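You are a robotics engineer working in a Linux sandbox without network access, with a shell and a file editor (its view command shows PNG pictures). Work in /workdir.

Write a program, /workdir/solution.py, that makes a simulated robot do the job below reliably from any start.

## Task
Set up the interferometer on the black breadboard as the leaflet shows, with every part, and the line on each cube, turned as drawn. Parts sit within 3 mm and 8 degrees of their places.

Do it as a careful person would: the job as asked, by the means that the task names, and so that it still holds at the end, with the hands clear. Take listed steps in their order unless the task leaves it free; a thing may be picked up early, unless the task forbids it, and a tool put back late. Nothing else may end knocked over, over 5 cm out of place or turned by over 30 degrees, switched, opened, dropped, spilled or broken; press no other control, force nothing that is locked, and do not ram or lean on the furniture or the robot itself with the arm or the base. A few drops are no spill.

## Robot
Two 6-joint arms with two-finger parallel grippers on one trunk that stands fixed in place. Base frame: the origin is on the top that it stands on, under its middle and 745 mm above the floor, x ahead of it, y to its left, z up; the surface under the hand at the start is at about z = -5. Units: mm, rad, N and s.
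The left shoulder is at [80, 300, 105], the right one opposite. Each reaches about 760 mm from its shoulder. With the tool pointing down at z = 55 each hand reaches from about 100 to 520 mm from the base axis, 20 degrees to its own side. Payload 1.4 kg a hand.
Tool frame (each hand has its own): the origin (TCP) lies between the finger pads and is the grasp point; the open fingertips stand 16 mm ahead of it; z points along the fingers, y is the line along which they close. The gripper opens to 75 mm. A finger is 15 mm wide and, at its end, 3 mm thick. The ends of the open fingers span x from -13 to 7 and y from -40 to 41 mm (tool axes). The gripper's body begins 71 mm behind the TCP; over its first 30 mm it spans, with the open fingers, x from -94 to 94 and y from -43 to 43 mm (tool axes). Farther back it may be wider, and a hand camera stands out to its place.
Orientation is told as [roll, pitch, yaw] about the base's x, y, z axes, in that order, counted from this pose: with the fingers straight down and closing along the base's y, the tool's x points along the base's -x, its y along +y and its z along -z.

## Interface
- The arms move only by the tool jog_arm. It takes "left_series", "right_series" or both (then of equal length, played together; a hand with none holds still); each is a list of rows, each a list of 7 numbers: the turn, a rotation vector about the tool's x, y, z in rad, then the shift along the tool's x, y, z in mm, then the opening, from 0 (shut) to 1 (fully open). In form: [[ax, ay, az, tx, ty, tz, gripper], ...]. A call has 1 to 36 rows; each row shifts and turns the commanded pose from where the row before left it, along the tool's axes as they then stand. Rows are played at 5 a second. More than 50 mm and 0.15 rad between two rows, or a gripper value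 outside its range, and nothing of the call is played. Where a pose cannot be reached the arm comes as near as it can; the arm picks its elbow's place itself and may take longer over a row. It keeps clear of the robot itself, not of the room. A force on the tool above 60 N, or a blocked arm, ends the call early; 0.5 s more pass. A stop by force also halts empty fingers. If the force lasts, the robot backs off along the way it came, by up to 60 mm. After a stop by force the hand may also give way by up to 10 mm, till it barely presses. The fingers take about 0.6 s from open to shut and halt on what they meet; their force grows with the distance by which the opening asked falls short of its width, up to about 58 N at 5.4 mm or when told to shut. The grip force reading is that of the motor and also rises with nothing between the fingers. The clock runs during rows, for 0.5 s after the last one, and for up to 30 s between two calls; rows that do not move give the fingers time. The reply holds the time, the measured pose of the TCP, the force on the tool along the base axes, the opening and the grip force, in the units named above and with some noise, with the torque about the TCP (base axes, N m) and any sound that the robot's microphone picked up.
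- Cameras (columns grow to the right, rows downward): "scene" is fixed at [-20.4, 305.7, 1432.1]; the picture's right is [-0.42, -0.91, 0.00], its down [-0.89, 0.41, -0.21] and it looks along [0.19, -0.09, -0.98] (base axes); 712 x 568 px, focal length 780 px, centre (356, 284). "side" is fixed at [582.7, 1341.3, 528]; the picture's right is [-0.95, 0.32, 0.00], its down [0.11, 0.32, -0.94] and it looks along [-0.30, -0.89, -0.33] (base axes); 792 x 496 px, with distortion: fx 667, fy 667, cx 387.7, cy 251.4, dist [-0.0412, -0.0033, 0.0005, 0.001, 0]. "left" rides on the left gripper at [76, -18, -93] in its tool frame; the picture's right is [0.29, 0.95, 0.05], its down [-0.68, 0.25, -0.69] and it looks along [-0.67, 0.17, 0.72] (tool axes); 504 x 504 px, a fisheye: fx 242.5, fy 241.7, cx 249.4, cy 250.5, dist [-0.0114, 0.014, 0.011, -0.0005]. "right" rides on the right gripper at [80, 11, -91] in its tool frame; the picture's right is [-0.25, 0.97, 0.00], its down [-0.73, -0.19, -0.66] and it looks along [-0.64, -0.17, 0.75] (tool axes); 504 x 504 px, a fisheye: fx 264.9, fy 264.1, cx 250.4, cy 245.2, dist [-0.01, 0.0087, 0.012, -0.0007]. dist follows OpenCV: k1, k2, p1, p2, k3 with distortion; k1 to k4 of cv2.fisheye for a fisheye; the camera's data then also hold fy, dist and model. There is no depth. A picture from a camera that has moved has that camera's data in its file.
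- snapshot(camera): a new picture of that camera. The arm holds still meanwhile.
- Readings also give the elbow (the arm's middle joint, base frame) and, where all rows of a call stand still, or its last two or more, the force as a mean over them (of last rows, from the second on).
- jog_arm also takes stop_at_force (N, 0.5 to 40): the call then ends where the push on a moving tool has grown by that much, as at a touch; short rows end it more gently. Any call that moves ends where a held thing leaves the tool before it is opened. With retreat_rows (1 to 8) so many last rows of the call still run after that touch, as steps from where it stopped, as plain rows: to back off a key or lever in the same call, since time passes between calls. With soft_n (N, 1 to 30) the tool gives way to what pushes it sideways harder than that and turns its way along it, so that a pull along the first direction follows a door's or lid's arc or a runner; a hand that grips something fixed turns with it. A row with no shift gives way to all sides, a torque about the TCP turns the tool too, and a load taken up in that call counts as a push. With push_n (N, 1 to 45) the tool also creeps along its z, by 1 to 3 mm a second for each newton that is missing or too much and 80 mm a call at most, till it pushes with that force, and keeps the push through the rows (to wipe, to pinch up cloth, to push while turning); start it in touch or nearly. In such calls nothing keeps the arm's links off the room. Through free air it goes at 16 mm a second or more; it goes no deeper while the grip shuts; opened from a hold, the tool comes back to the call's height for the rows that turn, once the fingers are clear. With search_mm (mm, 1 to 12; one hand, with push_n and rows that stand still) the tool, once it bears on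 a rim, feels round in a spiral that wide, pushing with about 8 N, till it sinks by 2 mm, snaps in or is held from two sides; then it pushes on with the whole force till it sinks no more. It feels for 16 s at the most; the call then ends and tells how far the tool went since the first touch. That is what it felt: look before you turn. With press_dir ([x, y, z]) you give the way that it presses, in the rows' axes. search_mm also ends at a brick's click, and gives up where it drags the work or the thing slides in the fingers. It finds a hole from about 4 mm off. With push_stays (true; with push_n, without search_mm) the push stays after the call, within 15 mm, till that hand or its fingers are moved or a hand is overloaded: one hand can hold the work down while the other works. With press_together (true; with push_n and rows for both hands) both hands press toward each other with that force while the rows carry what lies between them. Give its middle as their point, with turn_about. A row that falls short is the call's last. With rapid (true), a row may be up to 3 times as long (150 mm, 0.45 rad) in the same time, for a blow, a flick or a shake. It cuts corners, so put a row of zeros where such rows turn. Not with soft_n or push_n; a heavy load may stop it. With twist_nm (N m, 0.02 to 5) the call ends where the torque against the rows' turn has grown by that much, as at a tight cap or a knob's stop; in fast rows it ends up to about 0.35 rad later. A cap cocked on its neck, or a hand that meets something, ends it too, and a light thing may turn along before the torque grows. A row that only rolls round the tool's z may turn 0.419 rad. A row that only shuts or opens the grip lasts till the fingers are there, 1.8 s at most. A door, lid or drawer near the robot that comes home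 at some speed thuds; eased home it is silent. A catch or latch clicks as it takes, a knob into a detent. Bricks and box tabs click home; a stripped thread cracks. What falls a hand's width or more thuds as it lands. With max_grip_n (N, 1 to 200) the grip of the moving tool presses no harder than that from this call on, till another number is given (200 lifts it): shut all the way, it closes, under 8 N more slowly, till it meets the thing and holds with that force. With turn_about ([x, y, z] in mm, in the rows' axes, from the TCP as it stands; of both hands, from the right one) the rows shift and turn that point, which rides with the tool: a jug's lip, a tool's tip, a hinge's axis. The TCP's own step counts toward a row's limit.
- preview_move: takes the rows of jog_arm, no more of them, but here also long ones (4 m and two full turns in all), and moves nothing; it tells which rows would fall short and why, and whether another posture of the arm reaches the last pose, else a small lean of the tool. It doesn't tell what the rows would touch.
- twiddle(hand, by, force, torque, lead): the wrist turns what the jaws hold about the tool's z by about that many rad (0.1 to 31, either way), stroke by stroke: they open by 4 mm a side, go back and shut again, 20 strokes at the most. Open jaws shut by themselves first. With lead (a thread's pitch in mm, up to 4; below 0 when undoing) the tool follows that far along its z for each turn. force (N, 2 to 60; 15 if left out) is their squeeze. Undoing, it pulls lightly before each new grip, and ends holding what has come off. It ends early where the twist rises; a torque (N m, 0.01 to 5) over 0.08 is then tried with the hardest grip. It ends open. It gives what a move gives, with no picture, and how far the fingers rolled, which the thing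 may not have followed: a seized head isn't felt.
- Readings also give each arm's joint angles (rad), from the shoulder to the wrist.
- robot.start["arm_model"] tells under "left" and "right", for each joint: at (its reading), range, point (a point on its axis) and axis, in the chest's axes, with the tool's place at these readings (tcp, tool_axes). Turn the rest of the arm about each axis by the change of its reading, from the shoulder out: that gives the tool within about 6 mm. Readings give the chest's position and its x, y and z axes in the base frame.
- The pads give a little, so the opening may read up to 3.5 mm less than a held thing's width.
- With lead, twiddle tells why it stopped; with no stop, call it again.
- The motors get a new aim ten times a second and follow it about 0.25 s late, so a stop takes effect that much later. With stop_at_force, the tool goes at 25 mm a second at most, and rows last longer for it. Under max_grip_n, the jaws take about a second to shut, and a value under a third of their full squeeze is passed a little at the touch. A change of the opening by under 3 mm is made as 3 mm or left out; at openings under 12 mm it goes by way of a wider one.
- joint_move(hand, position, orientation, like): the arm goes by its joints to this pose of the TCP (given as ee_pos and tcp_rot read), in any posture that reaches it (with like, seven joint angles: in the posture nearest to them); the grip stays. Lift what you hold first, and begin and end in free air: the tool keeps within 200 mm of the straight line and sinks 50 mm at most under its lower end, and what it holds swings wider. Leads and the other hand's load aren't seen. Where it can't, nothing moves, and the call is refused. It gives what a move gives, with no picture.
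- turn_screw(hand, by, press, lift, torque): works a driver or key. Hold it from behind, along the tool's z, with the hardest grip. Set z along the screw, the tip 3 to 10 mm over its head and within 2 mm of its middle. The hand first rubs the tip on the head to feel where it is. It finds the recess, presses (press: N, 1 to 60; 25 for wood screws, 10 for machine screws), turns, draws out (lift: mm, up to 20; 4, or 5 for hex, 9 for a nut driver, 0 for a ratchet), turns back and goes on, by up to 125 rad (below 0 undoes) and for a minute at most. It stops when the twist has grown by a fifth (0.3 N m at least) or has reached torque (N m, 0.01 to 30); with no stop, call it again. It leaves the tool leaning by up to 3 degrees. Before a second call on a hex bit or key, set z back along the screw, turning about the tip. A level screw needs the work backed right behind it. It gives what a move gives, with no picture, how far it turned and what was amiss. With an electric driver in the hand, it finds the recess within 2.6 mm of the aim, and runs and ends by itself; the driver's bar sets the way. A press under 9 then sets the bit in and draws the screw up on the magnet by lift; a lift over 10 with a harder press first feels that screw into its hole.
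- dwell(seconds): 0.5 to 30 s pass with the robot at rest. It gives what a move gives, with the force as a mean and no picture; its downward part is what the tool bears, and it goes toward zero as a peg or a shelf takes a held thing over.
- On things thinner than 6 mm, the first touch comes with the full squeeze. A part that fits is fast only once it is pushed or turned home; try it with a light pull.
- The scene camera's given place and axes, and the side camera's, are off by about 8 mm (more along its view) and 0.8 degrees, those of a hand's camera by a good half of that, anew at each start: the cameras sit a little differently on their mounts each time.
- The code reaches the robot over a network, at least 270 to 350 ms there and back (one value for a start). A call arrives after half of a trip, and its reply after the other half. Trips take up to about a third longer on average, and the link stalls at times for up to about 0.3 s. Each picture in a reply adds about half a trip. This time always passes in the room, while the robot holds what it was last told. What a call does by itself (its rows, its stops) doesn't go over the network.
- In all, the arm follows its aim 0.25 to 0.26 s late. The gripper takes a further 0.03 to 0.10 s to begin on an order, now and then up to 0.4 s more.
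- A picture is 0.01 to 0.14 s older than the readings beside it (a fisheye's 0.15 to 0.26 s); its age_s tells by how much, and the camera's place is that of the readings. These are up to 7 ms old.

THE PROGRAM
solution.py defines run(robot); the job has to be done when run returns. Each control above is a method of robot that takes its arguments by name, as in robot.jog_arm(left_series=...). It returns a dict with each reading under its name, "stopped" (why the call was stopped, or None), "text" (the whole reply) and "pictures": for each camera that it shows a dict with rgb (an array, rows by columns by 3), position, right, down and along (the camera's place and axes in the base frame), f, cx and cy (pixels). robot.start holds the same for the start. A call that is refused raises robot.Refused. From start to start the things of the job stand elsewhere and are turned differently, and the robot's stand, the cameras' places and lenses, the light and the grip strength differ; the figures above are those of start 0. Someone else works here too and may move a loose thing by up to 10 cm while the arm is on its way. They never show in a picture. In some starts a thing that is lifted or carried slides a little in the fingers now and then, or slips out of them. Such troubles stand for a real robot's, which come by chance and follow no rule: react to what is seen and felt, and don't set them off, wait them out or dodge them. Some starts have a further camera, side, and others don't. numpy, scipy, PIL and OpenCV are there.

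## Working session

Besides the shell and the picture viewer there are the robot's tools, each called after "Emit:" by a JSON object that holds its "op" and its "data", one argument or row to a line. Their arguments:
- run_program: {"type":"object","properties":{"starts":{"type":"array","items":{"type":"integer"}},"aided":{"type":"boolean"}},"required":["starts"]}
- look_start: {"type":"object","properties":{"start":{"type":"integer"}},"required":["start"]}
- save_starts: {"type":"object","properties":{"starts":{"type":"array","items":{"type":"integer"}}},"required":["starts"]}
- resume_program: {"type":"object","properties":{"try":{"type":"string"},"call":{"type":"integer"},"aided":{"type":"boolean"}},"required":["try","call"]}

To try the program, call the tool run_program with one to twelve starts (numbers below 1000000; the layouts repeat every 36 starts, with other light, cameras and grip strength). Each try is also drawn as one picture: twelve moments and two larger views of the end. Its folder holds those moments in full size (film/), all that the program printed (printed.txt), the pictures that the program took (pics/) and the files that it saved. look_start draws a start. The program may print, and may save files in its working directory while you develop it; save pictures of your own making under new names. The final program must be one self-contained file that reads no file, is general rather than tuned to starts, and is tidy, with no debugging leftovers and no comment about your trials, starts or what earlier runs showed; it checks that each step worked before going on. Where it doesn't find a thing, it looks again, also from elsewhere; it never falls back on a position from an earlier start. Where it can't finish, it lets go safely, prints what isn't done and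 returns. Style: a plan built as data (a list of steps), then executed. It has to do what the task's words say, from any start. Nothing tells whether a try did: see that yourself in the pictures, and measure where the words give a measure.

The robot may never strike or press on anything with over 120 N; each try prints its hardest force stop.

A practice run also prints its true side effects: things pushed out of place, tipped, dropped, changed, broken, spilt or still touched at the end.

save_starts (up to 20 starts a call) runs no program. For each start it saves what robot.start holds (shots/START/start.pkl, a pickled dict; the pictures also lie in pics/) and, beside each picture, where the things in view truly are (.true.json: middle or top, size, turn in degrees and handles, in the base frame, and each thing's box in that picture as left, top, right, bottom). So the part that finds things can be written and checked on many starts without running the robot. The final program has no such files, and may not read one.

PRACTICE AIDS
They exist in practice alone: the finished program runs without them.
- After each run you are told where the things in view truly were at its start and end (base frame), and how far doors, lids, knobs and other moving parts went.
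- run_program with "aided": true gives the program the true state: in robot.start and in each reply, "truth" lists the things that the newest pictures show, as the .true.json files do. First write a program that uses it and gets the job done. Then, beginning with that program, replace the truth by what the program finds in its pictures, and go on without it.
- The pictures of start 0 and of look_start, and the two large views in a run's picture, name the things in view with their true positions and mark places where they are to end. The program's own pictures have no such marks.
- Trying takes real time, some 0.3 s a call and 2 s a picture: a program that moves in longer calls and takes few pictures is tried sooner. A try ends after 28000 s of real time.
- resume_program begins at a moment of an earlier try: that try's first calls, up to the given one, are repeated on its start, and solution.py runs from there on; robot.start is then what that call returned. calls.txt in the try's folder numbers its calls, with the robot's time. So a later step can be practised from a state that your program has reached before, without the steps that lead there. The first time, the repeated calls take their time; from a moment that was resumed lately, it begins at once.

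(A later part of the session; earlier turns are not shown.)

```bash
cd /workdir && cat src/c_kinematics.py src/c_kinematics_hand.py src/d_camera.py
```

```text
# ---------------------------------------------------------------- kinematics

# The arm with all angles zero: upper arm upright, forearm and tool straight ahead.
SHOULDER, UPPER_ARM, FOREARM, WRIST = 20, 264, (245, 60), 74
WRIST_TO_TCP = np.array([44, 0, 166.2])
JOINT_AXES = np.array([EZ, EY, EY, EY, EZ, EX])
JOINT_POINTS = np.cumsum([[0, 0, 0], [SHOULDER, 0, 0], [0, 0, UPPER_ARM],
                          [FOREARM[0], 0, FOREARM[1]], [WRIST, 0, 0], [0, 0, 0]], axis=0)
TOOL_AT_ZERO = pose(EY * np.pi / 2, JOINT_POINTS[-1]) @ pose(at=WRIST_TO_TCP)
JOINT_LOW = np.array([-2.58, -0.85, -1.535, -1.535, -1.535, -2.059])
JOINT_HIGH = np.array([2.58, 2.059, 1.483, 1.535, 1.535, 2.059])
POINT_DOWN = spin(EY, np.pi)

# How far each joint trails its command, going up and going down, and its gear play.
DRAG_UP = np.array([0.30, 0.62, 0.35, 0.55, 0.55, 0.42]) * DEG
DRAG_DOWN = np.array([-0.23, -0.62, -0.70, -0.55, -0.55, -0.38]) * DEG
PLAY = np.array([0.14, 0.04, 0.02, 0.03, 0.09, 0.04]) * DEG
# How far each joint gives for one N m.
GIVE = np.array([0, 0.06, 0.12, 0.06, 0.38, 0]) * DEG
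# Covariance of a calibrated hand camera's pose, and of the scene camera's given pose.
ARM_NOISE = np.diag([0.09 * DEG] * 3 + [0.35] * 3) ** 2
SCENE_NOISE = np.diag([0.6 * DEG] * 3 + [7, 7, 14]) ** 2


def forward(q):
    """Tool pose in the frame of the arm's own foot."""
    T = np.eye(4)
    for i, (axis, point) in enumerate(zip(JOINT_AXES, JOINT_POINTS)):
        step = spin(axis, q[..., i])
        step[..., :3, 3] = point - step[..., :3, :3] @ point
        T = T @ step
    return T @ TOOL_AT_ZERO


def backward(T):
    """Joint angles for tool poses in the frame of the arm's foot; NaN beyond its reach."""
    wrist = apply(T, -WRIST_TO_TCP)
    swing = np.arctan2(wrist[..., 1], wrist[..., 0])
    R = spin(EZ, -swing) @ T
    yaw = np.arcsin(np.clip(R[..., 1, 2], -1, 1))
    pitch = np.arctan2(-R[..., 2, 2], R[..., 0, 2])
    out = norm(wrist[..., :2], axis=-1) - SHOULDER - WRIST * np.cos(pitch)
    up = wrist[..., 2] + WRIST * np.sin(pitch)
    a, b, c = UPPER_ARM, np.hypot(*FOREARM), np.hypot(out, up)
    with np.errstate(invalid="ignore"):
        shoulder = np.arctan2(out, up) - np.arccos((a * a + c * c - b * b) / (2 * a * c))
        elbow = np.arcsin((a * a + b * b - c * c) / (2 * a * b)) + np.arctan2(*FOREARM[::-1])
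    R = spin(EZ, -yaw) @ spin(EY, -pitch) @ R
    roll = np.arctan2(R[..., 2, 1], R[..., 1, 1])
    return np.stack([swing, shoulder, elbow, pitch - shoulder - elbow, yaw, roll], -1)


def joint_room(q):
    """Angle left to the nearest joint limit or to a stretched elbow; negative if out of reach."""
    room = np.minimum(np.minimum(q - JOINT_LOW, JOINT_HIGH - q).min(-1), (q[..., 2] + 1.12) / 2)
    return np.nan_to_num(room, nan=-1.0)


def sag(q):
    """How far each joint gives, unseen by its motor, under the weight of the links beyond it."""
    pitch, yaw = q[..., 1:4].sum(-1), q[..., 4]
    at_wrist = np.cos(pitch) * (1.1 + 0.95 * np.cos(yaw))
    at_elbow = at_wrist + 5.25 * np.cos(q[..., 1] + q[..., 2] - 0.24)
    at_shoulder = at_elbow + 8.5 * np.sin(q[..., 1])
    sideways = -0.96 * np.sin(pitch) * np.sin(yaw)
    return np.stack([0 * yaw, at_shoulder, at_elbow, at_wrist, sideways, 0 * yaw], -1) * GIVE


class ArmModel:
    """Where tool and hand camera truly are for given joint angles."""

    # Spread of each error: foot tilt, foot shift, joint zeros, camera turn and camera shift.
    SPREAD = np.r_[np.array([0.4, 1.2]) * DEG, [0.7] * 3, np.array([1.2, 0.7, 1.2, 2.5, 2, 2.5]) * DEG,
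                   [0.35 * DEG] * 3, [3.5, 3.5, 6]]

    def __init__(self, foot, mount):
        self.foot = np.asarray(foot, float)
        self.given_mount = mount
        self.set_errors(np.zeros(len(self.SPREAD)))

    def set_errors(self, errors):
        self.errors = errors
        self.base = pose([*errors[:2], 0], self.foot + errors[2:5])
        self.zeros = errors[5:11]
        self.mount = self.given_mount @ nudge(errors[11:])

    def tool(self, q):
        return self.base @ forward(q + self.zeros + sag(q))

    def angles(self, T):
        q = backward(inv(self.base) @ T) - self.zeros
        return q - sag(q - sag(q))


# Sections through a finger, in the tool frame: z, lowest and highest x, thickness.
FINGER = np.array([(15.5, -4, 7, 3), (0, -18, 9.5, 7), (-20, -38, 12.5, 12), (-32, -56, 14, 17),
                   (-52, -100, 17, 25), (-68, -100, 18, 25)])
FULL_OPENING = 75.5


def hand_hulls(opening):
    """Corners of convex pieces that together cover the fingers and the gripper's body."""
    hulls = [grid((-94, 13), (-45, 45), (-85, -66)), grid((-75, -13), (-31, 31), (-150, -85))]
    for side in (-1, 1):
        sections = [grid((back, front), side * (opening / 2 + np.array([0, thick])), [z])
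                    for z, back, front, thick in FINGER]
        hulls += [np.vstack(pair) for pair in zip(sections, sections[1:])]
    return hulls


def hand_points(opening, mount):
    """Points that outline the fingers, the gripper's body and the camera on its mount."""
    points = [grid(np.linspace(-94, 13, 7), np.linspace(-45, 45, 6), [-67]),
              apply(mount, grid((-22, 0, 22), (-22, 0, 22), (-34, -12, 10))),
              np.linspace((13, 0, -100), mount[:3, 3], 5)]
    for z in (15.5, 10, 5, 0, -6, -13, -20, -25, -30, -35, -39, -44, -48, -52):
        back, front, thick = (np.interp(-z, -FINGER[:, 0], column) for column in FINGER.T[1:])
        outer = opening / 2 + thick
        points += [grid((back, front), (-outer, outer), [z]), grid([back], (-opening / 2, opening / 2), [z])]
    return np.vstack(points)


def forearm_points(q):
    """Points under the forearm and the wrist's motor, in the frame of the arm's foot."""
    wrist = forward(q * [1, 1, 1, 1, 0, 0])
    forearm = forward(q * [1, 1, 1, 0, 0, 0])
    return np.concatenate([apply(wrist, grid((-142, -110), (-30, 30), (-134, -195))),
                           apply(forearm, grid([5], (-45, 45), (-240, -320, -400)))], -2)


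# ---------------------------------------------------------------- pictures

def camera_pose(picture):
    axes = np.array([picture[key] for key in ("right", "down", "along")]).T
    return pose(Rotation.from_matrix(axes).as_rotvec(), picture["position"])


def sample(image, pixels, mode=cv2.INTER_LINEAR):
    """Image values at an array of pixel positions; zero outside."""
    flat = pixels.reshape(-1, 2)
    width = min(max(len(flat), 1), 4096)
    padded = np.zeros((max(1, -(-len(flat) // width)) * width, 2), np.float32)
    padded[:len(flat)] = flat
    values = cv2.remap(image, padded.reshape(-1, width, 2), None, mode)
    values = values.reshape(len(padded), -1)[:len(flat)]
    return values.reshape(pixels.shape[:-1] + image.shape[2:])


class Lens:
    """Maps points in a camera's own frame to pixels."""

    def __init__(self, picture):
        self.fisheye = picture.get("model") == "fisheye"
        self.focal = np.array([picture["f"], picture.get("fy", picture["f"])], np.float32)
        self.centre = np.array([picture["cx"], picture["cy"]], np.float32)
        self.dist = [float(k) for k in picture.get("dist", np.zeros(5))]
        self.shape = picture["rgb"].shape[:2]

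    def project(self, points):
        x, y, z = np.moveaxis(points, -1, 0)
        k = self.dist
        if self.fisheye:
            r = np.sqrt(x * x + y * y) + 1e-9
            t = np.arctan2(r, z)
            t2 = t * t
            gain = t * (1 + t2 * (k[0] + t2 * (k[1] + t2 * (k[2] + t2 * k[3])))) / r
        else:
            z = np.maximum(z, 1e-3)
            r2 = np.minimum((x * x + y * y) / (z * z), 1)
            gain = (1 + r2 * (k[0] + r2 * (k[1] + r2 * k[4]))) / z
        gain = np.where(z > 1, gain, 1e3)
        return np.stack([x * gain, y * gain], -1) * self.focal + self.centre


def ramp(x, zero, one):
    return np.clip((x - zero) / (one - zero), 0, 1)


class View:
    """A picture with the pose of its camera, and the edges and paints found in it."""

    TABLE = grid(range(120, 520, 20), range(-600, 800, 20), [0])

    def __init__(self, picture, T, covered=()):
        self.rgb = np.ascontiguousarray(picture["rgb"], np.uint8)
        self.lens = Lens(picture)
        self.T = T
        self.valid = np.ones(self.lens.shape, np.float32)
        if self.lens.fisheye:
            labels = cv2.connectedComponents(np.uint8(cv2.blur(self.rgb, (5, 5)).max(2) < 9))[1]
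            rim = np.isin(labels, [n for n in labels[[0, 0, -1, -1], [0, -1, 0, -1]] if n])
            self.valid[ndimage.binary_dilation(rim, iterations=7)] = 0
        for corners in covered:
            pixels = self.lens.project(corners)
            cv2.fillConvexPoly(self.valid, cv2.convexHull(np.int32(pixels.clip(-3e3, 3e3).round())), 0)
        self.valid = cv2.erode(self.valid, np.ones((3, 3)), borderValue=0)

    def project(self, points):
        return self.lens.project((points - self.T[:3, 3]) @ self.T[:3, :3])

    def shows(self, points):
        return sample(self.valid, self.project(points)) > 0.9

    @cached_property
    def balanced(self):
        """The picture divided by the table's colour."""
        colours = sample(self.rgb, self.project(self.TABLE[self.shows(self.TABLE)]))
        if len(colours) < 50:
            colours = self.rgb[self.valid > 0]
        light = colours.sum(1)
        low, high = np.percentile(light, [45, 80])
        return np.float32(self.rgb / (np.median(colours[(light >= low) & (light <= high)], 0) + 1))

    @cached_property
    def tensor(self):
        """Squared colour gradients: xx - yy, 2 xy and xx + yy."""
        image = cv2.GaussianBlur(np.sqrt(self.balanced + 0.05), (0, 0), 0.7)
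        gx, gy = (cv2.Scharr(image, -1, *order) / 32 for order in ((1, 0), (0, 1)))
        return np.dstack([np.mean(g, 2) for g in (gx * gx - gy * gy, 2 * gx * gy, gx * gx + gy * gy)])

    @cached_property
    def edges(self):
        """Edge direction as a doubled angle, of length near one on a clear edge."""
        floor = 0.006 ** 2 + 4 * np.percentile(self.tensor[..., 2][self.valid > 0], 30)
        return np.float32(self.tensor[..., :2] / (self.tensor[..., 2:] + floor) * self.valid[..., None])

    @cached_property
    def bare_table(self):
        """One where the picture shows the table: wide, plain stretches of its colour."""
        colour = cv2.blur(self.balanced, (3, 3))
        light = colour.mean(2)
        plain = np.uint8((np.abs(np.log(light + 1e-3)) < 0.5) & (np.ptp(colour, axis=2) < 0.17 * light)
                         & (norm(cv2.blur(self.edges, (3, 3)), axis=2) < 0.6) & (self.valid > 0))
        labels = cv2.connectedComponents(cv2.erode(plain, np.ones((3, 3))), connectivity=4)[1]
        wide = np.unique(labels[cv2.distanceTransform(plain, cv2.DIST_L2, 3) > 20])
        return cv2.dilate(np.float32(np.isin(labels, wide)), np.ones((5, 5)))

    @cached_property
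    def paints(self):
        """For each paint, how well each pixel suits it, from 0 to 1."""
        hue, saturation, value = cv2.split(cv2.cvtColor(self.balanced + 0.03, cv2.COLOR_RGB2HSV))

        def tint(middle, width, least=0.4):
            return ramp(np.abs(wrap(hue - middle, 360)), width + 8, width) * ramp(saturation, least / 2, least)

        grey = ramp(saturation, 0.45, 0.25)
        maps = dict(red=tint(355, 14), orange=tint(24, 10), brass=tint(38, 14, 0.35), yellow=tint(52, 12),
                    green=tint(130, 30), blue=tint(212, 18), black=ramp(value, 0.9, 0.62),
                    ink=ramp(value / cv2.dilate(value, np.ones((9, 9))), 0.95, 0.7),
                    white=grey * ramp(value, 1.0, 1.3), alloy=grey * ramp(value, 0.6, 1.0),
                    card=grey * ramp(value, 0.7, 1.1))
        return {paint: np.float32(suits * self.valid) for paint, suits in maps.items()}
```

```bash
cd /workdir && cat src/e_board.py src/f_match.py
```

```text
# ---------------------------------------------------------------- breadboard

# In the board's frame: x to the right and y upward in the leaflet's plan, z = 0 on its top.
PITCH, LAST_HOLE, BOARD_HALF, BOARD_THICK = 25, (7, 3), (187.5, 100), 12
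BEAM_LINES = [((-150, -75), (100, -75)), ((-25, -75), (-25, 12.5)),
              ((-25, 12.5), (162.5, 12.5)), ((100, -75), (100, 75))]
BEAM = np.vstack([np.linspace(a, b, int(norm(np.subtract(a, b)) / 3)) for a, b in BEAM_LINES])

RING_NOISE = 0.25

# A camera's pose in the board's frame at nominal size, the holes it saw, and its covariance.
BoardSighting = namedtuple("BoardSighting", "camera holes spread")


def on_plane(xy):
    return np.concatenate([xy, np.zeros(xy.shape[:-1] + (1,))], -1)


def warp(H, points):
    return cv2.perspectiveTransform(np.float64(points)[None], H)[0]


def redness(image):
    """How much redder than its surroundings each pixel is."""
    image = np.float32(image)
    red = (image[..., 0] - image[..., 1]) / (image[..., 0] + image[..., 1] + 20)
    return cv2.GaussianBlur(red, (0, 0), 1.2) - cv2.blur(red, (25, 25))


class BoardImage:
    """A picture redrawn onto the board's plane, with the rings of the holes found in it."""

    STEP = 0.7
    CORNER = np.array([-260.0, -170.0])
    POINTS = on_plane(np.stack(np.meshgrid(np.arange(-260, 260, STEP),
                                           np.arange(-170, 170, STEP)), -1)).astype(np.float32)

    def __init__(self, view, camera):
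        self.lens, self.to_camera = view.lens, inv(camera).astype(np.float32)
        self.rgb = sample(view.rgb, self.pixels(self.POINTS), cv2.INTER_CUBIC)
        r = np.hypot(*np.mgrid[-10:11, -10:11]) * self.STEP
        ring = np.float32(np.exp(-(r - 3.1) ** 2 / 1.6) - 0.6 * np.exp(-r ** 2 / 4.5))
        fit = np.pad(cv2.matchTemplate(np.float32(self.rgb[..., 1]), ring, cv2.TM_CCOEFF_NORMED), 10)
        i, j = np.nonzero((fit == cv2.dilate(fit, np.ones((15, 15)))) & (fit > 0.5) & (fit < 0.999))
        self.strength = fit[i, j]
        self.rings = self.CORNER + self.STEP * np.c_[
            j + peak_offset(fit[i, j - 1], fit[i, j], fit[i, j + 1]),
            i + peak_offset(fit[i - 1, j], fit[i, j], fit[i + 1, j])]

    def pixels(self, points):
        return self.lens.project(points @ self.to_camera[:3, :3].T + self.to_camera[:3, 3])


def peak_offset(before, peak, after):
    return 0.5 * (before - after) / (before - 2 * peak + after - 1e-9)


def grow_lattice(rings, strength):
    """Number the rings that form a square lattice: (mask of those rings, map to numbers)."""
    z = rings[:, 0] + 1j * rings[:, 1]
    apart = z[None] - z[:, None]
    next_to = np.abs(np.abs(apart) - PITCH) < 5.5
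    best = np.zeros(len(rings), bool), None
    for seed in np.argsort(-next_to.sum(1).clip(0, 4) - strength)[:6]:
        steps = apart[seed][next_to[seed]]
        if not len(steps):
            continue
        cells = apart[seed] / (np.median(np.abs(steps)) * np.exp(0.25j * np.angle(np.sum(steps ** 4))))
        cells, H = np.c_[cells.real, cells.imag], None
        for reach in (1.6, 2.5, 4, 6, 9, 20):
            ok = (norm(cells - cells.round(), axis=1) < 0.15) & (norm(cells, axis=1) < reach)
            if ok.sum() < 4:
                break
            H = cv2.findHomography(rings[ok], cells[ok].round())[0] if ok.sum() >= 12 else None
            if H is None:
                affine = np.linalg.lstsq(np.c_[rings[ok], np.ones(ok.sum())], cells[ok].round(), None)
                H = np.vstack([affine[0].T, EZ])
            cells = warp(H, rings)
        if H is not None and ok.sum() > best[0].sum() and abs(np.linalg.det(H)) > 1e-5:
            best = ok, H
    return best


def sight_board(view, camera):
    """Find the board's holes from a rough camera pose (board frame, at nominal size)."""
    image = BoardImage(view, camera)
    ok, H = grow_lattice(image.rings, image.strength)
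    if ok.sum() < 14:
        return None
    rings, red = image.rings[ok], redness(image.rgb)
    cells = warp(H, rings).round()
    offsets = grid(range(-3, 4), range(-3, 4)) + np.median(rings / PITCH - cells, 0).round()
    votes = np.array([
        np.sum(sample(red, (warp(inv(H), BEAM / PITCH - o) - image.CORNER) / image.STEP) > 0.04)
        - 3 * np.any(np.abs(cells + o) > LAST_HOLE, 1).sum() for o in offsets])
    if np.sort(votes)[-2] > votes.max() - 6:
        return None
    holes = on_plane((cells + offsets[votes.argmax()]) * PITCH)
    return sight_board_closely(view, resect(view.lens, camera, holes, image.pixels(on_plane(rings))))


def sight_board_closely(view, camera, within=2.0):
    """The same, from a camera pose that is already good to a few mm."""
    image = BoardImage(view, camera)
    cells = (image.rings / PITCH).round()
    ok = (norm(image.rings - cells * PITCH, axis=1) < within) & np.all(np.abs(cells) <= LAST_HOLE, 1)
    if ok.sum() < 10:
        return None
    holes, pixels = on_plane(cells[ok] * PITCH), image.pixels(on_plane(image.rings[ok]))
    camera = resect(view.lens, camera, holes, pixels)
    ok = norm(view.lens.project(apply(inv(camera), holes)) - pixels, axis=1) < 0.7
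    if ok.sum() < max(10, len(ok) / 2):
        return None
    moved = view.lens.project(apply(inv(camera @ nudge(np.vstack([np.zeros(6), 1e-4 * np.eye(6)]))), holes[ok]))
    J = (moved[1:] - moved[0]).reshape(6, -1) / 1e-4 / RING_NOISE
    return BoardSighting(camera, ok.sum(), inv(J @ J.T + 1e-6 * np.eye(6)))


def resect(lens, camera, points, pixels):
    def error(x):
        return (lens.project(apply(inv(camera @ nudge(x)), points)) - pixels).ravel()

    x = least_squares(error, np.zeros(6), loss="soft_l1", f_scale=0.3, x_scale=[0.01] * 3 + [2] * 3).x
    return camera @ nudge(x)


def find_board(view):
    """Rough poses of the board in an overhead view, from its red beam lines; best first."""
    step, corner, height = 2.0, np.array([-50.0, -800.0]), 8.0
    xy = np.stack(np.meshgrid(np.arange(400), np.arange(850)), -1) * step + corner
    image = sample(view.rgb, view.project(on_plane(xy) + EZ * height))
    lines = cv2.GaussianBlur(np.clip(redness(image), -0.02, 0.06), (0, 0), 1.5)
    found = []
    for yaw, size in grid(np.arange(0, 360, 3) * DEG, (0.93, 0.98, 1.03, 1.08)):
        template = np.zeros((191, 191), np.float32)
        u, v = (apply(spin(EZ, yaw), on_plane(BEAM))[:, :2] * size / step + 95).round().astype(int).T
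        template[v, u] = 1
        _, top, _, place = cv2.minMaxLoc(cv2.matchTemplate(lines, template, cv2.TM_CCORR))
        found.append((top, upright([*(corner + step * np.add(place, 95)), height], yaw), size))
    return [entry[1:] for entry in sorted(found, key=lambda entry: -entry[0])[:6]]


def rescaled(T, factor):
    T = T.copy()
    T[..., :3, 3] *= factor
    return T


def whiten(covariance):
    return inv(np.linalg.cholesky(covariance))


def calibrate(models, sightings, board, size):
    """Fit the arms' errors and the board's pose and size to (hand, angles, sighting) records."""
    hands = list(models)
    spread, count = ArmModel.SPREAD, len(ArmModel.SPREAD)
    data = {hand: [np.array(column) for column in zip(*[
        (q, seen.camera, whiten(seen.spread + ARM_NOISE)) for h, q, seen in sightings if h == hand])]
        for hand in hands}

    def unpack(x):
        for i, hand in enumerate(hands):
            models[hand].set_errors(x[5 + i * count:5 + (i + 1) * count] * spread)
        return board @ upright(x[:3] * 30, x[3] * 3 * DEG), size + x[4] * 0.05

    def misfits(x):
        B, s = unpack(x)
        return np.vstack([
            np.einsum("nij,nj->ni", weight, nudge_of(
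                inv(B @ rescaled(cameras, s)) @ models[hand].tool(q) @ models[hand].mount))
            for hand, (q, cameras, weight) in data.items()])

    start = np.concatenate([np.zeros(5)] + [models[hand].errors / spread for hand in hands])
    for loss in ("linear", "cauchy"):
        start = least_squares(lambda x: np.r_[misfits(x).ravel(), x], start, loss=loss, f_scale=3).x
    misfit = np.sqrt(np.median(np.mean(misfits(start) ** 2, 1)))
    return *unpack(start), misfit


def fuse(prior, prior_spread, seen, seen_spread):
    """Best pose from two estimates of it; the prior alone if they disagree grossly."""
    gap = nudge_of(inv(prior) @ seen)
    gain = inv(prior_spread + seen_spread)
    return prior @ nudge(prior_spread @ gain @ gap) if gap @ gain @ gap < 300 else prior


# ---------------------------------------------------------------- fitting shapes to pictures

def visible_features(shape, size, T, view):
    """What the view sees of the shape at T: edge points, their normals in the picture, skin, paints."""
    points, along, skin, paints = shape.seen_from(apply(inv(T), view.T[:3, 3]) / size)
    points, skin = apply(T, points * size), apply(T, skin * size)
    step = unit(view.project(points + 0.5 * along @ T[:3, :3].T) - view.project(points))
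    return points, np.c_[-step[:, 1], step[:, 0]], skin, paints


def doubled(normals):
    return np.stack([normals[..., 0] ** 2 - normals[..., 1] ** 2, 2 * normals[..., 0] * normals[..., 1]], -1)


def paint_weights(paints, view):
    """Each telling paint with the mask of its samples and its share of the verdict."""
    masks = {paint: paints == paint for paint in np.unique(paints) if paint in view.paints}
    total = sum(mask.sum() ** 0.3 for mask in masks.values())
    return [(paint, mask, mask.sum() ** 0.3 / total) for paint, mask in masks.items()]


def verdict(edge, paint):
    return np.maximum(edge + 0.15, 0) / 1.15 * (0.1 + 0.9 * paint ** 1.5)


def match(shape, size, poses, views):
    """How well the views show the shape, from 0 to 1, at each of some poses that differ little."""
    poses = poses.reshape(-1, 4, 4)
    middle = poses[norm(poses - poses.mean(0), axis=(1, 2)).argmin()]
    total, weight = np.zeros(len(poses)), np.zeros(len(poses))
    for view in views:
        points, normals, skin, paints = visible_features(shape, size, middle, view)
        if len(points) < 5:
            continue
        to_camera = np.float32(inv(view.T) @ poses @ inv(middle))

        def pixels(p):
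            return view.lens.project(np.float32(p) @ np.swapaxes(to_camera[:, :3, :3], 1, 2) + to_camera[:, None, :3, 3])

        at = pixels(points)
        shown = sample(view.valid, at).mean(1)
        edge = np.sum(sample(view.edges, at) * doubled(normals), 2).mean(1) / (shown + 0.02)
        paint, known = 0.01, 0.02
        for name, mask, share in paint_weights(paints, view):
            at = pixels(skin[mask])
            paint += share * sample(view.paints[name], at).mean(1)
            known += share * sample(view.valid, at).mean(1)
        total += shown * verdict(edge, paint / known)
        weight += shown
    return total / np.maximum(weight, 0.3)


def nearest_edges(view, points, normals, reach):
    """Look along each normal for the picture's edge: its pixel, and a weight from 0 to 1."""
    steps = np.arange(-reach - 0.5, reach + 0.6, 0.5)
    start = view.project(points)
    line = start[:, None] + normals[:, None] * steps[:, None]
    across = doubled(normals)[:, None]
    strength = np.sqrt(np.maximum(np.sum(sample(view.tensor, line, cv2.INTER_CUBIC)[..., :2] * across, 2), 0))
    clear = np.sum(sample(view.edges, line) * across, 2)[:, 1:-1]
    peak = (strength[:, 1:-1] >= strength[:, :-2]) & (strength[:, 1:-1] > strength[:, 2:])
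    merit = peak * np.maximum(clear, 0) * strength[:, 1:-1] ** 0.3 * np.exp(-(steps[1:-1] / reach) ** 2)
    rows, best = np.arange(len(points)), merit.argmax(1)
    fine = np.clip(peak_offset(*[strength[rows, best + k] for k in range(3)]), -0.5, 0.5)
    weight = (merit[rows, best] > 0) * ramp(clear[rows, best], 0.15, 0.8)
    return start + normals * (steps[best + 1] + 0.5 * fine)[:, None], weight


def refine(shape, size, T, views, freedom, frame=None, reaches=(4, 3, 2, 2, 1.5, 1.5)):
    """Move the pose T until the shape's edges lie on those in the views.

    freedom holds the expected error of T: turns about and shifts along the axes of frame.
    """
    frame = pose(at=T[:3, 3]) if frame is None else frame
    freedom, x = np.asarray(freedom, float), np.zeros(6)

    def moved(x):
        return frame @ nudge(x * freedom) @ inv(frame) @ T

    for reach in reaches:
        now = moved(x)
        trials = moved(x + np.vstack([np.zeros(6), 0.01 * np.eye(6)])) @ inv(now)
        A, b = np.eye(6), -x
        for view in views:
            points, normals, _, _ = visible_features(shape, size, now, view)
            if len(points) < 5:
                continue
            found, weight = nearest_edges(view, points, normals, reach)
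            gaps = np.sum((view.project(apply(trials, points)) - found) * normals, 2)
            J = (gaps[1:] - gaps[0]) / 0.01
            weight = weight / (1 + (gaps[0] / (0.4 * reach)) ** 2)
            A, b = A + (J * weight) @ J.T, b - J @ (weight * gaps[0])
        x = x + np.linalg.solve(A, b)
    return moved(x)
```

```bash
cd /workdir && cat src/g_room.py src/g_search.py src/h_arm.py
```

```text
# ---------------------------------------------------------------- obstacles

CELL, MAP_CORNER = 2.5, np.array([-300.0, -1100.0])
CELLS = np.float32(on_plane(np.stack(np.meshgrid(np.arange(480), np.arange(920)), -1) * CELL + MAP_CORNER))
PART_HEIGHT, CLUTTER_HEIGHT, HIGH_CLUTTER_HEIGHT, BULKY_HEIGHT = 108, 30, 55, 145
LEAFLET_HEIGHT, LEAFLET_SLOPE = 280, 1.5
# The camera mast and the arms' feet: x, y, radius and height.
ROBOT_PILLARS = [(0, 0, 55, 900), (60, 300, 48, 150), (60, -300, 48, 150)]


def to_cells(points):
    return (points[..., :2] - MAP_CORNER) / CELL


def disc(radius):
    return cv2.getStructuringElement(cv2.MORPH_ELLIPSE, (2 * int(round(radius / CELL)) + 1,) * 2)


def raise_to(heights, outline, height):
    """Raise the cells under the outline's convex hull to at least this height."""
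    corners = cv2.convexHull(np.int32(to_cells(outline).round().clip(0, np.array(heights.shape[::-1]) - 1)))
    x, y, w, h = cv2.boundingRect(corners)
    patch = cv2.fillConvexPoly(np.zeros((h, w), np.float32), corners - (x, y), float(height))
    np.maximum(heights[y:y + h, x:x + w], patch, out=heights[y:y + h, x:x + w])


def backdrop(views, board, size, table):
    """Heights of whatever covers the table in overhead views: from the sure to the worst case."""
    pixels = [view.project(CELLS + EZ * table) for view in views]
    seen = np.any([sample(view.valid, at) > 0.5 for view, at in zip(views, pixels)], 0)
    covered = np.all([sample(view.bare_table, at) < 0.5 for view, at in zip(views, pixels)], 0)
    on_board = apply(inv(board), CELLS)[..., :2] / size
    covered &= np.any(np.abs(on_board) > np.add(BOARD_HALF, 8), -1)
    fixed = np.float32(np.all(np.abs(on_board) < BOARD_HALF, -1) * BOARD_THICK * size)
    for x, y, radius, height in ROBOT_PILLARS:
        fixed[norm(CELLS - np.float32([x, y, 0]), axis=-1) < radius] = height

    def leaflets(mask):
        wide = cv2.morphologyEx(np.uint8(mask & (on_board[..., 1] > 200)), cv2.MORPH_OPEN, np.ones((29, 29)))
        depth = CELL * np.cumsum(np.maximum.accumulate(wide, axis=1), axis=1)
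        return np.minimum(LEAFLET_SLOPE * depth, LEAFLET_HEIGHT)

    bulky = cv2.morphologyEx(np.uint8(covered), cv2.MORPH_OPEN, disc(21)) & (np.abs(on_board[..., 0]) > 440)
    sure = np.maximum(fixed, leaflets(covered & seen))
    likely = np.maximum(sure, CLUTTER_HEIGHT * covered)
    worst = np.max([sure, HIGH_CLUTTER_HEIGHT * covered, BULKY_HEIGHT * bulky, leaflets(covered)], 0)
    return [np.float32(heights) for heights in (sure, likely, worst, worst)]


class Room:
    """Height maps of the obstacles, widened by growing margins."""

    MARGINS = (2.5, 5, 10, 22)
    PRICES = (1000, 4, 1, 0.25)
    BLOCKED = 1000

    def __init__(self, table, backdrop, outlines=()):
        self.table = table
        things = np.zeros(CELLS.shape[:2], np.float32)
        for outline in outlines:
            raise_to(things, outline, outline[:, 2].max() - table)
        widened = [cv2.dilate(np.maximum(heights, things), disc(margin))
                   for heights, margin in zip(backdrop, self.MARGINS)]
        self.maps = np.dstack([heights + np.float32(0.6 * margin) * (heights > 0)
                               for heights, margin in zip(widened, self.MARGINS)])

    def risk(self, points, over_table=2.5):
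        """The price of nearness for each set of points; BLOCKED or more if they would touch."""
        heights = np.maximum(sample(self.maps, to_cells(points), cv2.INTER_NEAREST), over_table)
        return np.sqrt(np.sum(points[..., 2:] - self.table < heights, -2)) @ self.PRICES


# ---------------------------------------------------------------- finding parts

def scan(kind, size, views, places, count):
    """Those of the places where the views look most as if such a part stood there."""
    paint, height, reach = kind.mark
    votes, voters = np.zeros(len(places)), np.full(len(places), 1e-9)
    marks = np.float32(places + EZ * size * height)
    for view in views:
        pixels, distance = view.project(marks), norm(marks - view.T[:3, 3], axis=1)
        gaps = cv2.distanceTransform(np.uint8(view.paints[paint] * (1 - view.bare_table) < 0.3), cv2.DIST_L2, 3)
        weight = sample(view.valid, pixels) * (view.lens.focal[0] / distance) ** 2
        votes += weight * (sample(gaps, pixels) * distance / view.lens.focal[0] < reach)
        voters += weight
    places = places[votes > 0.55 * voters]
    scores = np.zeros(len(places))
    tiles = (places[:, :2] // 80) @ (1, 100)
    for here in (tiles == tile for tile in np.unique(tiles)):
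        near = nearest_views(views, places[here].mean(0) + EZ * size * height, 3)
        scores[here] = np.max([match(kind.shape, size, pose(at=places[here]) @ turn, near)
                               for turn in standing_turns(kind, 22.5)], 0)
    peaks = []
    while len(peaks) < count and scores.max(initial=0) > 0.1:
        peaks.append(places[scores.argmax()])
        scores[norm(places - peaks[-1], axis=1) < 20] = 0
    return peaks


def standing_turns(kind, step=15):
    return spin(EZ, np.arange(0, kind.period - 1e-6, step * DEG))


def nearest_views(views, point, count):
    """The views that show a point in most detail, no two from the same direction."""
    chosen = []
    for view in sorted(views[::-1], key=lambda view: norm(view.T[:3, 3] - point) / view.lens.focal[0]):
        alike = [unit(view.T[:3, 3] - point) @ unit(other.T[:3, 3] - point) > 0.98 for other in chosen]
        if len(chosen) < count and not any(alike) and view.shows(point + grid(*[(-10, 10)] * 3)).all():
            chosen.append(view)
    return chosen


def best_matches(kind, size, views, turns, places, count=1):
    """The best (score, pose) pairs among the given turns, each at the best of the places."""
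    found = []
    for turn in turns:
        poses = pose(at=places) @ turn
        scores = match(kind.shape, size, poses, views)
        found.append((scores.max(), poses[scores.argmax()]))
    return sorted(found, key=lambda entry: -entry[0])[:count]


def patch_round(place, reach, step):
    steps = np.arange(-round(reach / step), round(reach / step) + 1) * step
    offsets = grid(steps, steps, [0])
    return place + offsets[norm(offsets, axis=1) < reach + step / 2]


def fit_standing(kind, size, views, place, reach):
    """Score and pose of a part that stands within reach of a place."""
    found = []
    for _, T in best_matches(kind, size, views, standing_turns(kind), patch_round(place, reach, 2), 3):
        T = refine(kind.shape, size, T, views, (0, 0, 0.2, 4, 4, 0), reaches=(3, 2, 1.5))
        found.append((match(kind.shape, size, T, views)[0], T))
    return max(found, key=lambda entry: entry[0])


# ---------------------------------------------------------------- arms

class Trouble(Exception):
    """Something didn't go as planned."""


def effort(poses):
    """For each step along a series of poses, the share of one row's limit that it takes."""
    steps = nudge_of(inv(poses[:-1]) @ poses[1:])
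    return np.maximum(norm(steps[:, :3], axis=1) / 0.145, norm(steps[:, 3:], axis=1) / 48)


def between(knots, at):
    """Linear interpolation between the rows of knots, at fractional row numbers."""
    return np.stack([np.interp(at, np.arange(len(knots)), column) for column in np.transpose(knots)], -1)


def eased(knots, pace=0.85):
    """A path through joint angles that starts and ends gently."""
    fine = between(knots, np.linspace(0, len(knots) - 1, 12 * len(knots) - 11))
    spent = np.r_[0, np.cumsum(effort(forward(fine)) + 1e-9)]
    count = int(spent[-1] / pace) + 3
    speed = np.minimum(np.minimum(np.arange(count), np.arange(count)[::-1]) + 1, 3)
    return between(fine, np.interp(np.cumsum(speed) / speed.sum() * spent[-1], spent, np.arange(len(fine))))


class Arm:
    """One arm: moves it along joint paths, allowing for friction, and takes its pictures."""

    def __init__(self, robot, hand):
        self.robot, self.hand = robot, hand
        self.side = 1 if hand == "left" else -1
        self.foot = shift(60, 300 * self.side, 105)
        mount = inv(self.read_pose(robot.start)) @ camera_pose(robot.start["pictures"][hand])
        self.model = ArmModel(self.foot[:3, 3], mount)
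        self.rest = np.array([95 * self.side, -14, -10, 72, 0, 0]) * DEG
        self.motors = self.read_motors(robot.start)
        self.slack, self.lead = np.zeros(6), np.zeros(6)
        self.asked_opening = self.opening = robot.start[hand + "_opening"]
        self.load = np.zeros((0, 3))
        self.first_view = self.view(robot.start["pictures"][hand])

    def read_pose(self, reply):
        turn = Rotation.from_euler("xyz", reply[self.hand + "_tcp_rot"]).as_rotvec()
        return pose(turn, reply[self.hand + "_ee_pos"]) @ POINT_DOWN

    def read_motors(self, reply):
        """The motor angles that best suit both the joint readings and the pose reading."""
        j = reply[self.hand + "_joint angles"]
        q = np.array([-self.side * j[0], j[1], j[3] - np.pi / 2, j[4],
                      self.side * (j[5] - np.pi / 2), -self.side * j[6]])
        trials = forward(q + 0.04 * DEG * np.vstack([np.zeros(6), np.eye(6)]))
        gaps = nudge_of(inv(self.read_pose(reply)) @ self.foot @ trials) / np.repeat([0.06 * DEG, 0.3], 3)
        J = gaps[1:] - gaps[0]
        return q - 0.04 * DEG * np.linalg.solve(J @ J.T + np.eye(6), J @ gaps[0])

    @property
    def angles(self):
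        return self.motors + self.slack

    @property
    def tool(self):
        return self.model.tool(self.angles)

    def play(self, steps, **options):
        """Play rows of six numbers at the asked opening; returns the reply."""
        grip = float(np.clip(self.asked_opening / FULL_OPENING, 0, 1))
        rows = [[*map(float, step), grip] for step in steps]
        reply = self.robot.jog_arm(**{self.hand + "_series": rows}, **options)
        motors = self.read_motors(reply)
        self.slack = np.clip(self.slack - (motors - self.motors), -PLAY, PLAY)
        self.motors, self.opening = motors, reply[self.hand + "_opening"]
        return reply

    def follow(self, path):
        """Go through these joint angles, with the command leading each joint by its friction."""
        commands = [self.angles + self.lead]
        for q, step in zip(path, np.diff([self.angles, *path], axis=0)):
            self.lead = np.clip(self.lead + 8 * step, DRAG_DOWN - PLAY, DRAG_UP + PLAY)
            pieces = int(1.05 * effort(forward(np.array([commands[-1], q + self.lead])))[0]) + 1
            commands += list(np.linspace(commands[-1], q + self.lead, pieces + 1)[1:])
        poses = forward(np.array(commands + commands[-1:]))
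        steps = nudge_of(inv(poses[:-1]) @ poses[1:])
        for chunk in np.array_split(steps, -(-len(steps) // 36)):
            reply = self.play(chunk)
            if reply["stopped"]:
                raise Trouble(f"the {self.hand} arm was stopped: {reply['stopped']}")

    def glide(self, T, stride=5):
        """Move the tool straight to T, by so many mm a row."""
        start = self.tool
        way = nudge_of(inv(start) @ T)
        count = int(max(norm(way[3:]), 150 * norm(way[:3])) / stride) + 1
        path = self.model.angles(start @ nudge(np.outer(np.arange(1, count + 1) / count, way)))
        if joint_room(path).min() < -0.03:
            raise Trouble(f"the {self.hand} arm can't go straight there")
        self.follow(path)

    def settle(self, T, point=(0, 0, 0), within=0.5, tries=5):
        """Correct until a point that rides with the tool is where the tool pose T puts it."""
        for _ in range(tries):
            if norm(apply(self.tool, point) - apply(T, point)) < within:
                break
            self.glide(T)
        return norm(apply(self.tool, point) - apply(T, point))

    def set_opening(self, opening):
        self.asked_opening = opening
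        self.play(np.zeros((2, 6)))

    def risk(self, room, q, points=None):
        """The room's price for these joint angles; points in the tool frame stand for the hand."""
        if points is None:
            points = np.vstack([hand_points(max(self.opening, self.asked_opening), self.model.mount), self.load])
        return room.risk(np.concatenate([apply(self.model.tool(q), points),
                                         apply(self.model.base, forearm_points(q))], -2))

    def raised(self, q, height):
        """Joint angles with the tool higher up, leaning outward no more than that takes."""
        T = self.model.tool(q)
        across = apply(spin(EZ, q[0]), EY)
        ways = self.model.angles(shift(z=height) @ about(T[:3, 3], spin(across, -np.arange(0, 50, 4) * DEG)) @ T)
        fit = joint_room(ways) > min(0.04, joint_room(q) - 1e-3)
        if fit.any():
            return ways[fit.argmax()]
        return q - np.eye(6)[1] * height / max(norm((T - self.foot)[:2, 3]), 300)

    def travel(self, room, goal):
        """Go to the joint angles by the least risky of some ways over the obstacles."""
        heights = (0, 30, 60, 100, 140, 190)
        ends = [[self.raised(q, height) for height in heights] for q in (self.angles, goal)]
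        best = None
        for up, down in itertools.product(range(len(heights)), repeat=2):
            knots = np.array(ends[0][:up + 1] + ends[1][down::-1])
            at = np.r_[np.arange(0.5, up, 0.5), np.linspace(up, up + 1, 42)[1:-1], np.arange(up + 1, len(knots) - 1, 0.5)]
            path = between(knots, at)
            tools = self.model.tool(path)
            steps = np.diff(tools[:, :3, 3], axis=0)
            low = apply(tools, np.vstack([16 * EZ, self.load]))[1:, :, 2].min(1) < room.table + PART_HEIGHT + 10
            price = ((1 + 3 * self.risk(room, path)[1:]) @ (effort(tools) + 1e-3)
                     + 0.15 * low @ norm(steps[:, :2], axis=1))
            if best is None or price < best[0]:
                best = price, knots
        self.follow(eased(best[1]))

    @cached_property
    def viewpoints(self):
        """Many joint angles that hold the hand above the parts, looking down or ahead."""
        swing, radius, height, turn, lean, aside = np.random.default_rng(0).uniform(
            (-2.3, 80, 25, -1.7, -0.9, -0.5), (2.3, 560, 130, 1.7, 0.2, 0.5), (14000, 6)).T
        q = backward(spin(EZ, swing) @ shift(radius, 0, PART_HEIGHT + height - self.foot[2, 3])
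                     @ spin(EY, lean) @ spin(EX, aside) @ spin(EZ, turn) @ POINT_DOWN)
        return q[joint_room(q) > 0.05]

    def would_see(self, q, points):
        """For each of these joint angles: which points the camera would show, and their offsets from it."""
        cameras = np.float32(self.model.tool(q) @ self.model.mount)
        offsets = np.float32(points) - cameras[:, None, :3, 3]
        pixels = self.first_view.lens.project(offsets @ cameras[:, :3, :3])
        return sample(cv2.erode(self.first_view.valid, np.ones((49, 49))), pixels) > 0.9, offsets

    def view(self, picture):
        hand = [apply(inv(self.model.mount), hull) for hull in hand_hulls(self.opening)]
        return View(picture, self.tool @ self.model.mount, hand)

    def look(self):
        return self.view(self.robot.snapshot(camera=self.hand)["pictures"][self.hand])
```

```bash
cd /workdir && cat src/i_bench.py dev.py recorder.py ed.py tab.py
```

```text
# ---------------------------------------------------------------- the bench

HOLDER_TOP, HOLDER_FLOOR = 38, 2
HOLDER = Shape(pillar((0, HOLDER_TOP), 12.5, "black"), box(10, (-21, -12), (22, 32), "black"))
HOLDERS = [(-150, -75), (-87.5, -75), (-25, -75), (100, -75), (-25, 12.5), (37.5, 12.5), (100, 12.5),
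           (162.5, 12.5), (100, 75)]
# The score from which a part counts as found, and how far a stand lifts the parts that come in one.
FOUND = 0.3
STAND_FLOORS = {"screen": 4, "plate": 5}


def spread_out(points, count):
    """Indices of some of the points, as far from each other as can be."""
    chosen = [norm(points - points.mean(0), axis=1).argmin()]
    while len(chosen) < min(count, len(points)):
        chosen.append(norm(points[:, None] - points[chosen], axis=2).min(1).argmax())
    return chosen


class Part:
    def __init__(self, kind, pose):
        self.kind, self.pose, self.seated = kind, pose, False


class Bench:
    """The arms, the board and the things around them, as far as they have been measured."""

    def __init__(self, robot):
        self.robot = robot
        self.arms = [Arm(robot, hand) for hand in ("left", "right")]
        self.scene_pose = camera_pose(robot.start["pictures"]["scene"])
        self.overviews = [View(robot.start["pictures"]["scene"], self.scene_pose)]
        self.views, self.parts = [], []
        self.board, self.size, self.table, self.backdrop = None, 1.0, 0.0, None

    def overview(self):
        view = View(self.robot.snapshot(camera="scene")["pictures"]["scene"], self.scene_pose)
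        self.views.append(view)
        return view

    def fold_arms(self):
        for arm in self.arms:
            arm.asked_opening = FULL_OPENING
            arm.follow(eased(np.array([arm.angles, np.r_[arm.angles[0], arm.rest[1:]], arm.rest])))

    def park(self, room, but=None):
        for arm in self.arms:
            if arm is not but and np.abs(arm.angles - arm.rest).max() > 0.1:
                arm.travel(room, arm.rest)

    def set_board(self, board, size):
        self.board, self.size = board, size
        self.table = board[2, 3] - BOARD_THICK * size
        self.backdrop = backdrop(self.overviews, board, size, self.table)
        self.blind_room = Room(self.table, [np.maximum(heights, PART_HEIGHT + 10) for heights in self.backdrop])

    def room(self, without=None):
        """The obstacles, less the one part that the hand is to touch."""
        things = [(HOLDER, self.board @ shift(x * self.size, y * self.size)) for x, y in HOLDERS]
        things += [(part.kind.shape, part.pose) for part in self.parts if part is not without]
        maps = [heights.copy() for heights in self.backdrop]
        if without:
            own = norm(CELLS[..., :2] - np.float32(self.middle(without)[:2]), axis=-1) < 32
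            for heights in maps[1:]:
                heights[own] = maps[0][own]
        return Room(self.table, maps, [apply(T, self.size * outline) for shape, T in things for outline in shape.outlines])

    def middle(self, part):
        return apply(part.pose, self.size * part.kind.shape.middle)

    def find_board(self):
        """Find the board roughly; returns how the scene camera sees it."""
        for _ in range(3):
            view = self.overview()
            self.overviews.append(view)
            for board, size in find_board(view):
                sighting = sight_board(view, rescaled(inv(board) @ view.T, 1 / size))
                if sighting:
                    self.set_board(board, size)
                    return sighting
        raise Trouble("the breadboard isn't in sight")

    def board_viewpoints(self, arm, count):
        """Joint angles, unlike each other, from which the hand's camera sees many holes well."""
        holes = apply(self.board, on_plane(grid(range(-7, 8), range(-3, 4))) * PITCH * self.size)
        shown, offsets = arm.would_see(arm.viewpoints, holes)
        q = arm.viewpoints[np.sum(shown & (np.sum(offsets ** 2, 2) < -480 * offsets[..., 2]), 1) >= 22]
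        q = q[arm.risk(self.blind_room, q) == 0]
        return sorted(q[spread_out(q, count)], key=lambda angles: angles[5]) if len(q) >= count else []

    def calibrate(self):
        """Measure the board and the errors of the arms and cameras. An arm that can't see it stays idle."""
        from_above = self.find_board()
        taken = []
        for arm in self.arms:
            for q in self.board_viewpoints(arm, 14):
                self.park(self.blind_room, but=arm)
                arm.travel(self.blind_room, q)
                view = arm.look()
                taken.append((arm, arm.angles, view, sight_board(view, rescaled(inv(self.board) @ view.T, 1 / self.size))))
        sightings = [(arm.hand, q, seen) for arm, q, _, seen in taken if seen]
        self.arms = [arm for arm in self.arms if sum(hand == arm.hand for hand, _, _ in sightings) >= 7]
        if not self.arms:
            raise Trouble("the hands' cameras don't make out the breadboard")
        board, size, misfit = calibrate({arm.hand: arm.model for arm in self.arms}, sightings, self.board, self.size)
        if misfit > 4:
            raise Trouble("the arms' readings don't agree with their pictures")
        self.scene_pose = fuse(self.scene_pose, SCENE_NOISE, board @ rescaled(from_above.camera, size), from_above.spread)
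        for view in self.overviews:
            view.T = self.scene_pose
        for arm, q, view, _ in taken:
            view.T = arm.model.tool(q) @ arm.model.mount
            self.views += [view] if arm in self.arms else []
        self.set_board(board, size)

    @cached_property
    def work_area(self):
        """The cells on the table that an arm can reach."""
        table = cv2.morphologyEx(np.uint8(self.backdrop[1] == 0), cv2.MORPH_CLOSE, disc(130),
                                 borderType=cv2.BORDER_REPLICATE)
        reach = np.min([norm(CELLS[..., :2] - arm.foot[:2, 3], axis=-1) for arm in self.arms], 0)
        return (((cv2.dilate(table, disc(60)) > 0) | (reach < 200)) & (reach < 700)
                & (self.backdrop[0] < 2 * BOARD_THICK))

    def survey(self, points, times, least, room):
        """Take close pictures until no further one would show at least so many points that lack some."""
        shown, offsets = (np.concatenate(c) for c in zip(*[arm.would_see(arm.viewpoints, points) for arm in self.arms]))
        owners = [(arm, q) for arm in self.arms for q in arm.viewpoints]
        worth, directions = shown * ramp(norm(offsets, axis=2), 440, 230), unit(offsets)
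        lacking, chosen = np.full(len(points), times), []

        def count(seen, direction):
            lacking[seen] -= 1
            worth[(np.einsum("vpk,pk->vp", directions, direction) > 0.93) & seen] = 0

        for view in self.views:
            offset = points - view.T[:3, 3]
            count(view.shows(points) & (norm(offset, axis=1) < 400), np.float32(unit(offset)))
        for _ in range(400):
            gains = worth @ np.float32(lacking > 0)
            best = gains.argmax()
            if gains[best] < least or len(chosen) >= 24:
                break
            arm, q = owners[best]
            if arm.risk(room, q, hand_points(FULL_OPENING, arm.model.mount)) == 0:
                chosen.append((arm, q))
                count(worth[best] > 0.2, directions[best])
            worth[best] = 0
        for arm, q in sorted(chosen, key=lambda entry: (entry[0].side, -entry[0].side * entry[1][0])):
            self.park(room, but=arm)
            arm.travel(room, q)
            if arm.asked_opening < FULL_OPENING:
                arm.set_opening(FULL_OPENING)
            self.views.append(arm.look())

    def places(self, cells):
        """Points on the table, or on the board where that lies."""
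        return CELLS[cells] + np.outer(self.table + self.backdrop[0][cells], EZ)

    def candidates(self, kind, cells):
        """Scored parts of a kind that may stand on these cells."""
        places = self.places(cells) + EZ * self.size * STAND_FLOORS.get(kind.name, 0)
        found = []
        for place in scan(kind, self.size, self.views, places, 6):
            views = nearest_views(self.views, place + EZ * self.size * kind.pad, 6)
            score, T = fit_standing(kind, self.size, views, place, 4)
            found.append((score * min(1, 0.25 + len(views) / 4), Part(kind, T)))
        return found

    def take_stock(self, cells):
        """Add the parts that the views show on these cells, and that are still missing."""
        found = [entry for kind in KINDS.values() if self.missing(kind) for entry in self.candidates(kind, cells)]
        self.dev = found
        for score, part in sorted(found, key=lambda entry: -entry[0]):
            free = all(norm((self.middle(part) - self.middle(other))[:2]) > 22 for other in self.parts)
            if score > FOUND and free and self.missing(part.kind):
                self.parts.append(part)

    def missing(self, kind):
        return kind.count - sum(part.kind is kind for part in self.parts)

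    def find_parts(self):
        covered = self.work_area & (self.backdrop[1] > self.backdrop[0])
        points = self.places(covered)
        points = points[np.unique(points[:, :2] // 45, axis=0, return_index=True)[1]]
        self.survey(points + 45 * EZ, 2, 2.5, self.blind_room)
        self.take_stock(self.work_area)


from lib import *
import cam,tab,pickle,time
np.set_printoptions(precision=2,suppress=True,linewidth=190)
def rpose(r,h): return pose(Rotation.from_euler('xyz',r[h+'_tcp_rot']).as_rotvec(),r[h+'_ee_pos'])@POINT_DOWN
FOOT={'left':[60,300,105],'right':[60,-300,105]}
def mk(run):
    st=pickle.load(open(f'runs/{run}/log.pkl','rb'))[0][2]
    return {h:ArmModel(FOOT[h],inv(rpose(st,h))@camera_pose(st['pictures'][h])) for h in FOOT}
def picq(M,p): return backward(inv(pose(at=FOOT[p['name']]))@camera_pose(p)@inv(M[p['name']].given_mount))
NAME={'diode laser':'laser','expander lens':'lens','steering mirror':'mirror','beam trap':'trap','cube platform':'platform','phase plate holder':'plate holder','fringe screen':'screen','beam splitter cube':'cube','phase plate':'plate'}
def wviews(st):
    V,B,s,E,MT=pickle.load(open(f'w{st}.pkl','rb'))
    return [View(p,T,[apply(inv(MT[p['name']]),h) for h in hand_hulls(75)] if p['name']!='scene' else ()) for p,T in V],B,s
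def overlay(v,shape,s,T,n=300,w=None,txt='',others=()):
    c=apply(T,shape.middle*s);w=w or 2.3*shape.radius
    z=unit(c-v.T[:3,3]);x=unit(np.cross(z,EZ));y=np.cross(z,x);g=(np.arange(n)-n/2+.5)*w/n
    im=sample(v.rgb,v.project(c+g[None,:,None]*x+g[:,None,None]*y),cv2.INTER_CUBIC).copy()
    for (sh,TT),col in zip([(shape,T),*others],[(255,0,255),(0,255,255),(255,255,0)]*9):
      P=visible_features(sh,s,TT,v)[0];P=P[v.shows(P)]-v.T[:3,3];P=P/(P@z)[:,None]*norm(c-v.T[:3,3])
      for p in P: cv2.circle(im,(int((p@x*n/w+n/2-.5)*8),int((p@y*n/w+n/2-.5)*8)),7,col,-1,cv2.LINE_AA,3)
    return cam.label(im,txt)
class Still:
    Refused=Exception
    def __init__(s,st): s.start=pickle.load(open(f'shots/{st}/start.pkl','rb'))
    def snapshot(s,camera): return s.start
class Replay:
    class Refused(Exception): pass
    def __init__(s,run):
        s.log=pickle.load(open(f'/workdir/runs/{run}/log.pkl','rb'));s.start=s.log[0][2];s.i=0
    def __getattr__(s,n):
        if n.startswith('__'): raise AttributeError(n)
        def f(**k):
            s.i+=1;m,kk,r=s.log[s.i];assert m==n,(s.i,m,n);return r
        return f
class Fake:
    """kinematic stand-in: no friction, pictures of the start"""
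    Refused=Exception
    def __init__(s,st):
        s.start=pickle.load(open(f'shots/{st}/start.pkl','rb'));s.T={h:rpose(s.start,h) for h in FOOT};s.n=0;s.rows=0
    def snapshot(s,camera): return s.start
    def jog_arm(s,**k):
        r={'stopped':None,'text':''};s.n+=1
        for h in FOOT:
            for row in k.get(h+'_series',[]):
                assert norm(row[:3])<=.15 and norm(row[3:6])<=50;s.T[h]=s.T[h]@nudge(np.array(row[:6]));r[h+'_opening']=row[6]*75.5;s.rows+=1
            T=s.T[h];q=backward(inv(pose(at=FOOT[h]))@T);g=1 if h=='left' else -1
            r[h+'_ee_pos']=T[:3,3];r[h+'_tcp_rot']=Rotation.from_matrix((T@POINT_DOWN)[:3,:3]).as_euler('xyz');r[h+'_joint angles']=[-g*q[0],q[1],0,q[2]+np.pi/2,q[3],g*q[4]+np.pi/2,-g*q[5]]
        return r
import pickle
class Rec:
    def __init__(s,robot):
        s.r=robot;s.start=robot.start;s.Refused=robot.Refused;s.log=[('start',{},robot.start)]
    def __getattr__(s,n):
        def f(**k):
            r=getattr(s.r,n)(**k);s.log.append((n,k,r));return r
        return f
    def save(s): pickle.dump(s.log,open('log.pkl','wb'))
import re
def sub(f,a,b):
    p='/workdir/src/'+f if not f.startswith('/') else f;s=open(p).read();assert s.count(a)==1,(f,s.count(a),a);open(p,'w').write(s.replace(a,b))
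def fn(f,name,new):
    """replace def/class block"""
    p='/workdir/src/'+f;L=open(p).read().split('\n')
    ix=[i for i,l in enumerate(L) if re.match(rf'\s*(def|class) {name}\b',l)];assert len(ix)==1,(name,ix);i=ix[0]
    ind=len(L[i])-len(L[i].lstrip());j=i+1
    while j<len(L) and (not L[j].strip() or len(L[j])-len(L[j].lstrip())>ind): j+=1
    k=j
    while not L[j-1].strip(): j-=1
    if new: L[i:j]=new.strip('\n').split('\n')
    else: L[i:k]=[]
    open(p,'w').write('\n'.join(L))
import json,glob,pickle,os,collections
import numpy as np
S=sorted(int(s) for s in os.listdir('shots'))
def truth(s):
    T={}
    for f in glob.glob(f'shots/{s}/pics/*.true.json'):
        for t in json.load(open(f))['things']:
            T[(t['name'],tuple(t.get('centre',t.get('top',[]))))]=t
    return list(T.values())
if __name__=='__main__':
  by=collections.defaultdict(list)
  for s in S:
    for t in truth(s): by[t['name']].append((s,t))
  for n,l in by.items():
    c=np.array([t['centre'] for s,t in l]); z=np.array([t['size'] for s,t in l])
    print(n,len(l),c.min(0),c.max(0),'size',z.min(0),z.max(0),set(t['tilt'] for s,t in l), set(k for s,t in l for k in t)-{'name','centre','size','yaw','tilt','foot_top_z','box'})
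  for s in S:
    d=pickle.load(open(f'shots/{s}/start.pkl','rb'))
    T=truth(s)
    print(s,d['left_ee_pos'],d['left_tcp_rot'],d['right_ee_pos'],d['right_tcp_rot'],d['left_opening'],'side' in d['pictures'],min(t['foot_top_z'][0] for t in T), d['chest position'])
```

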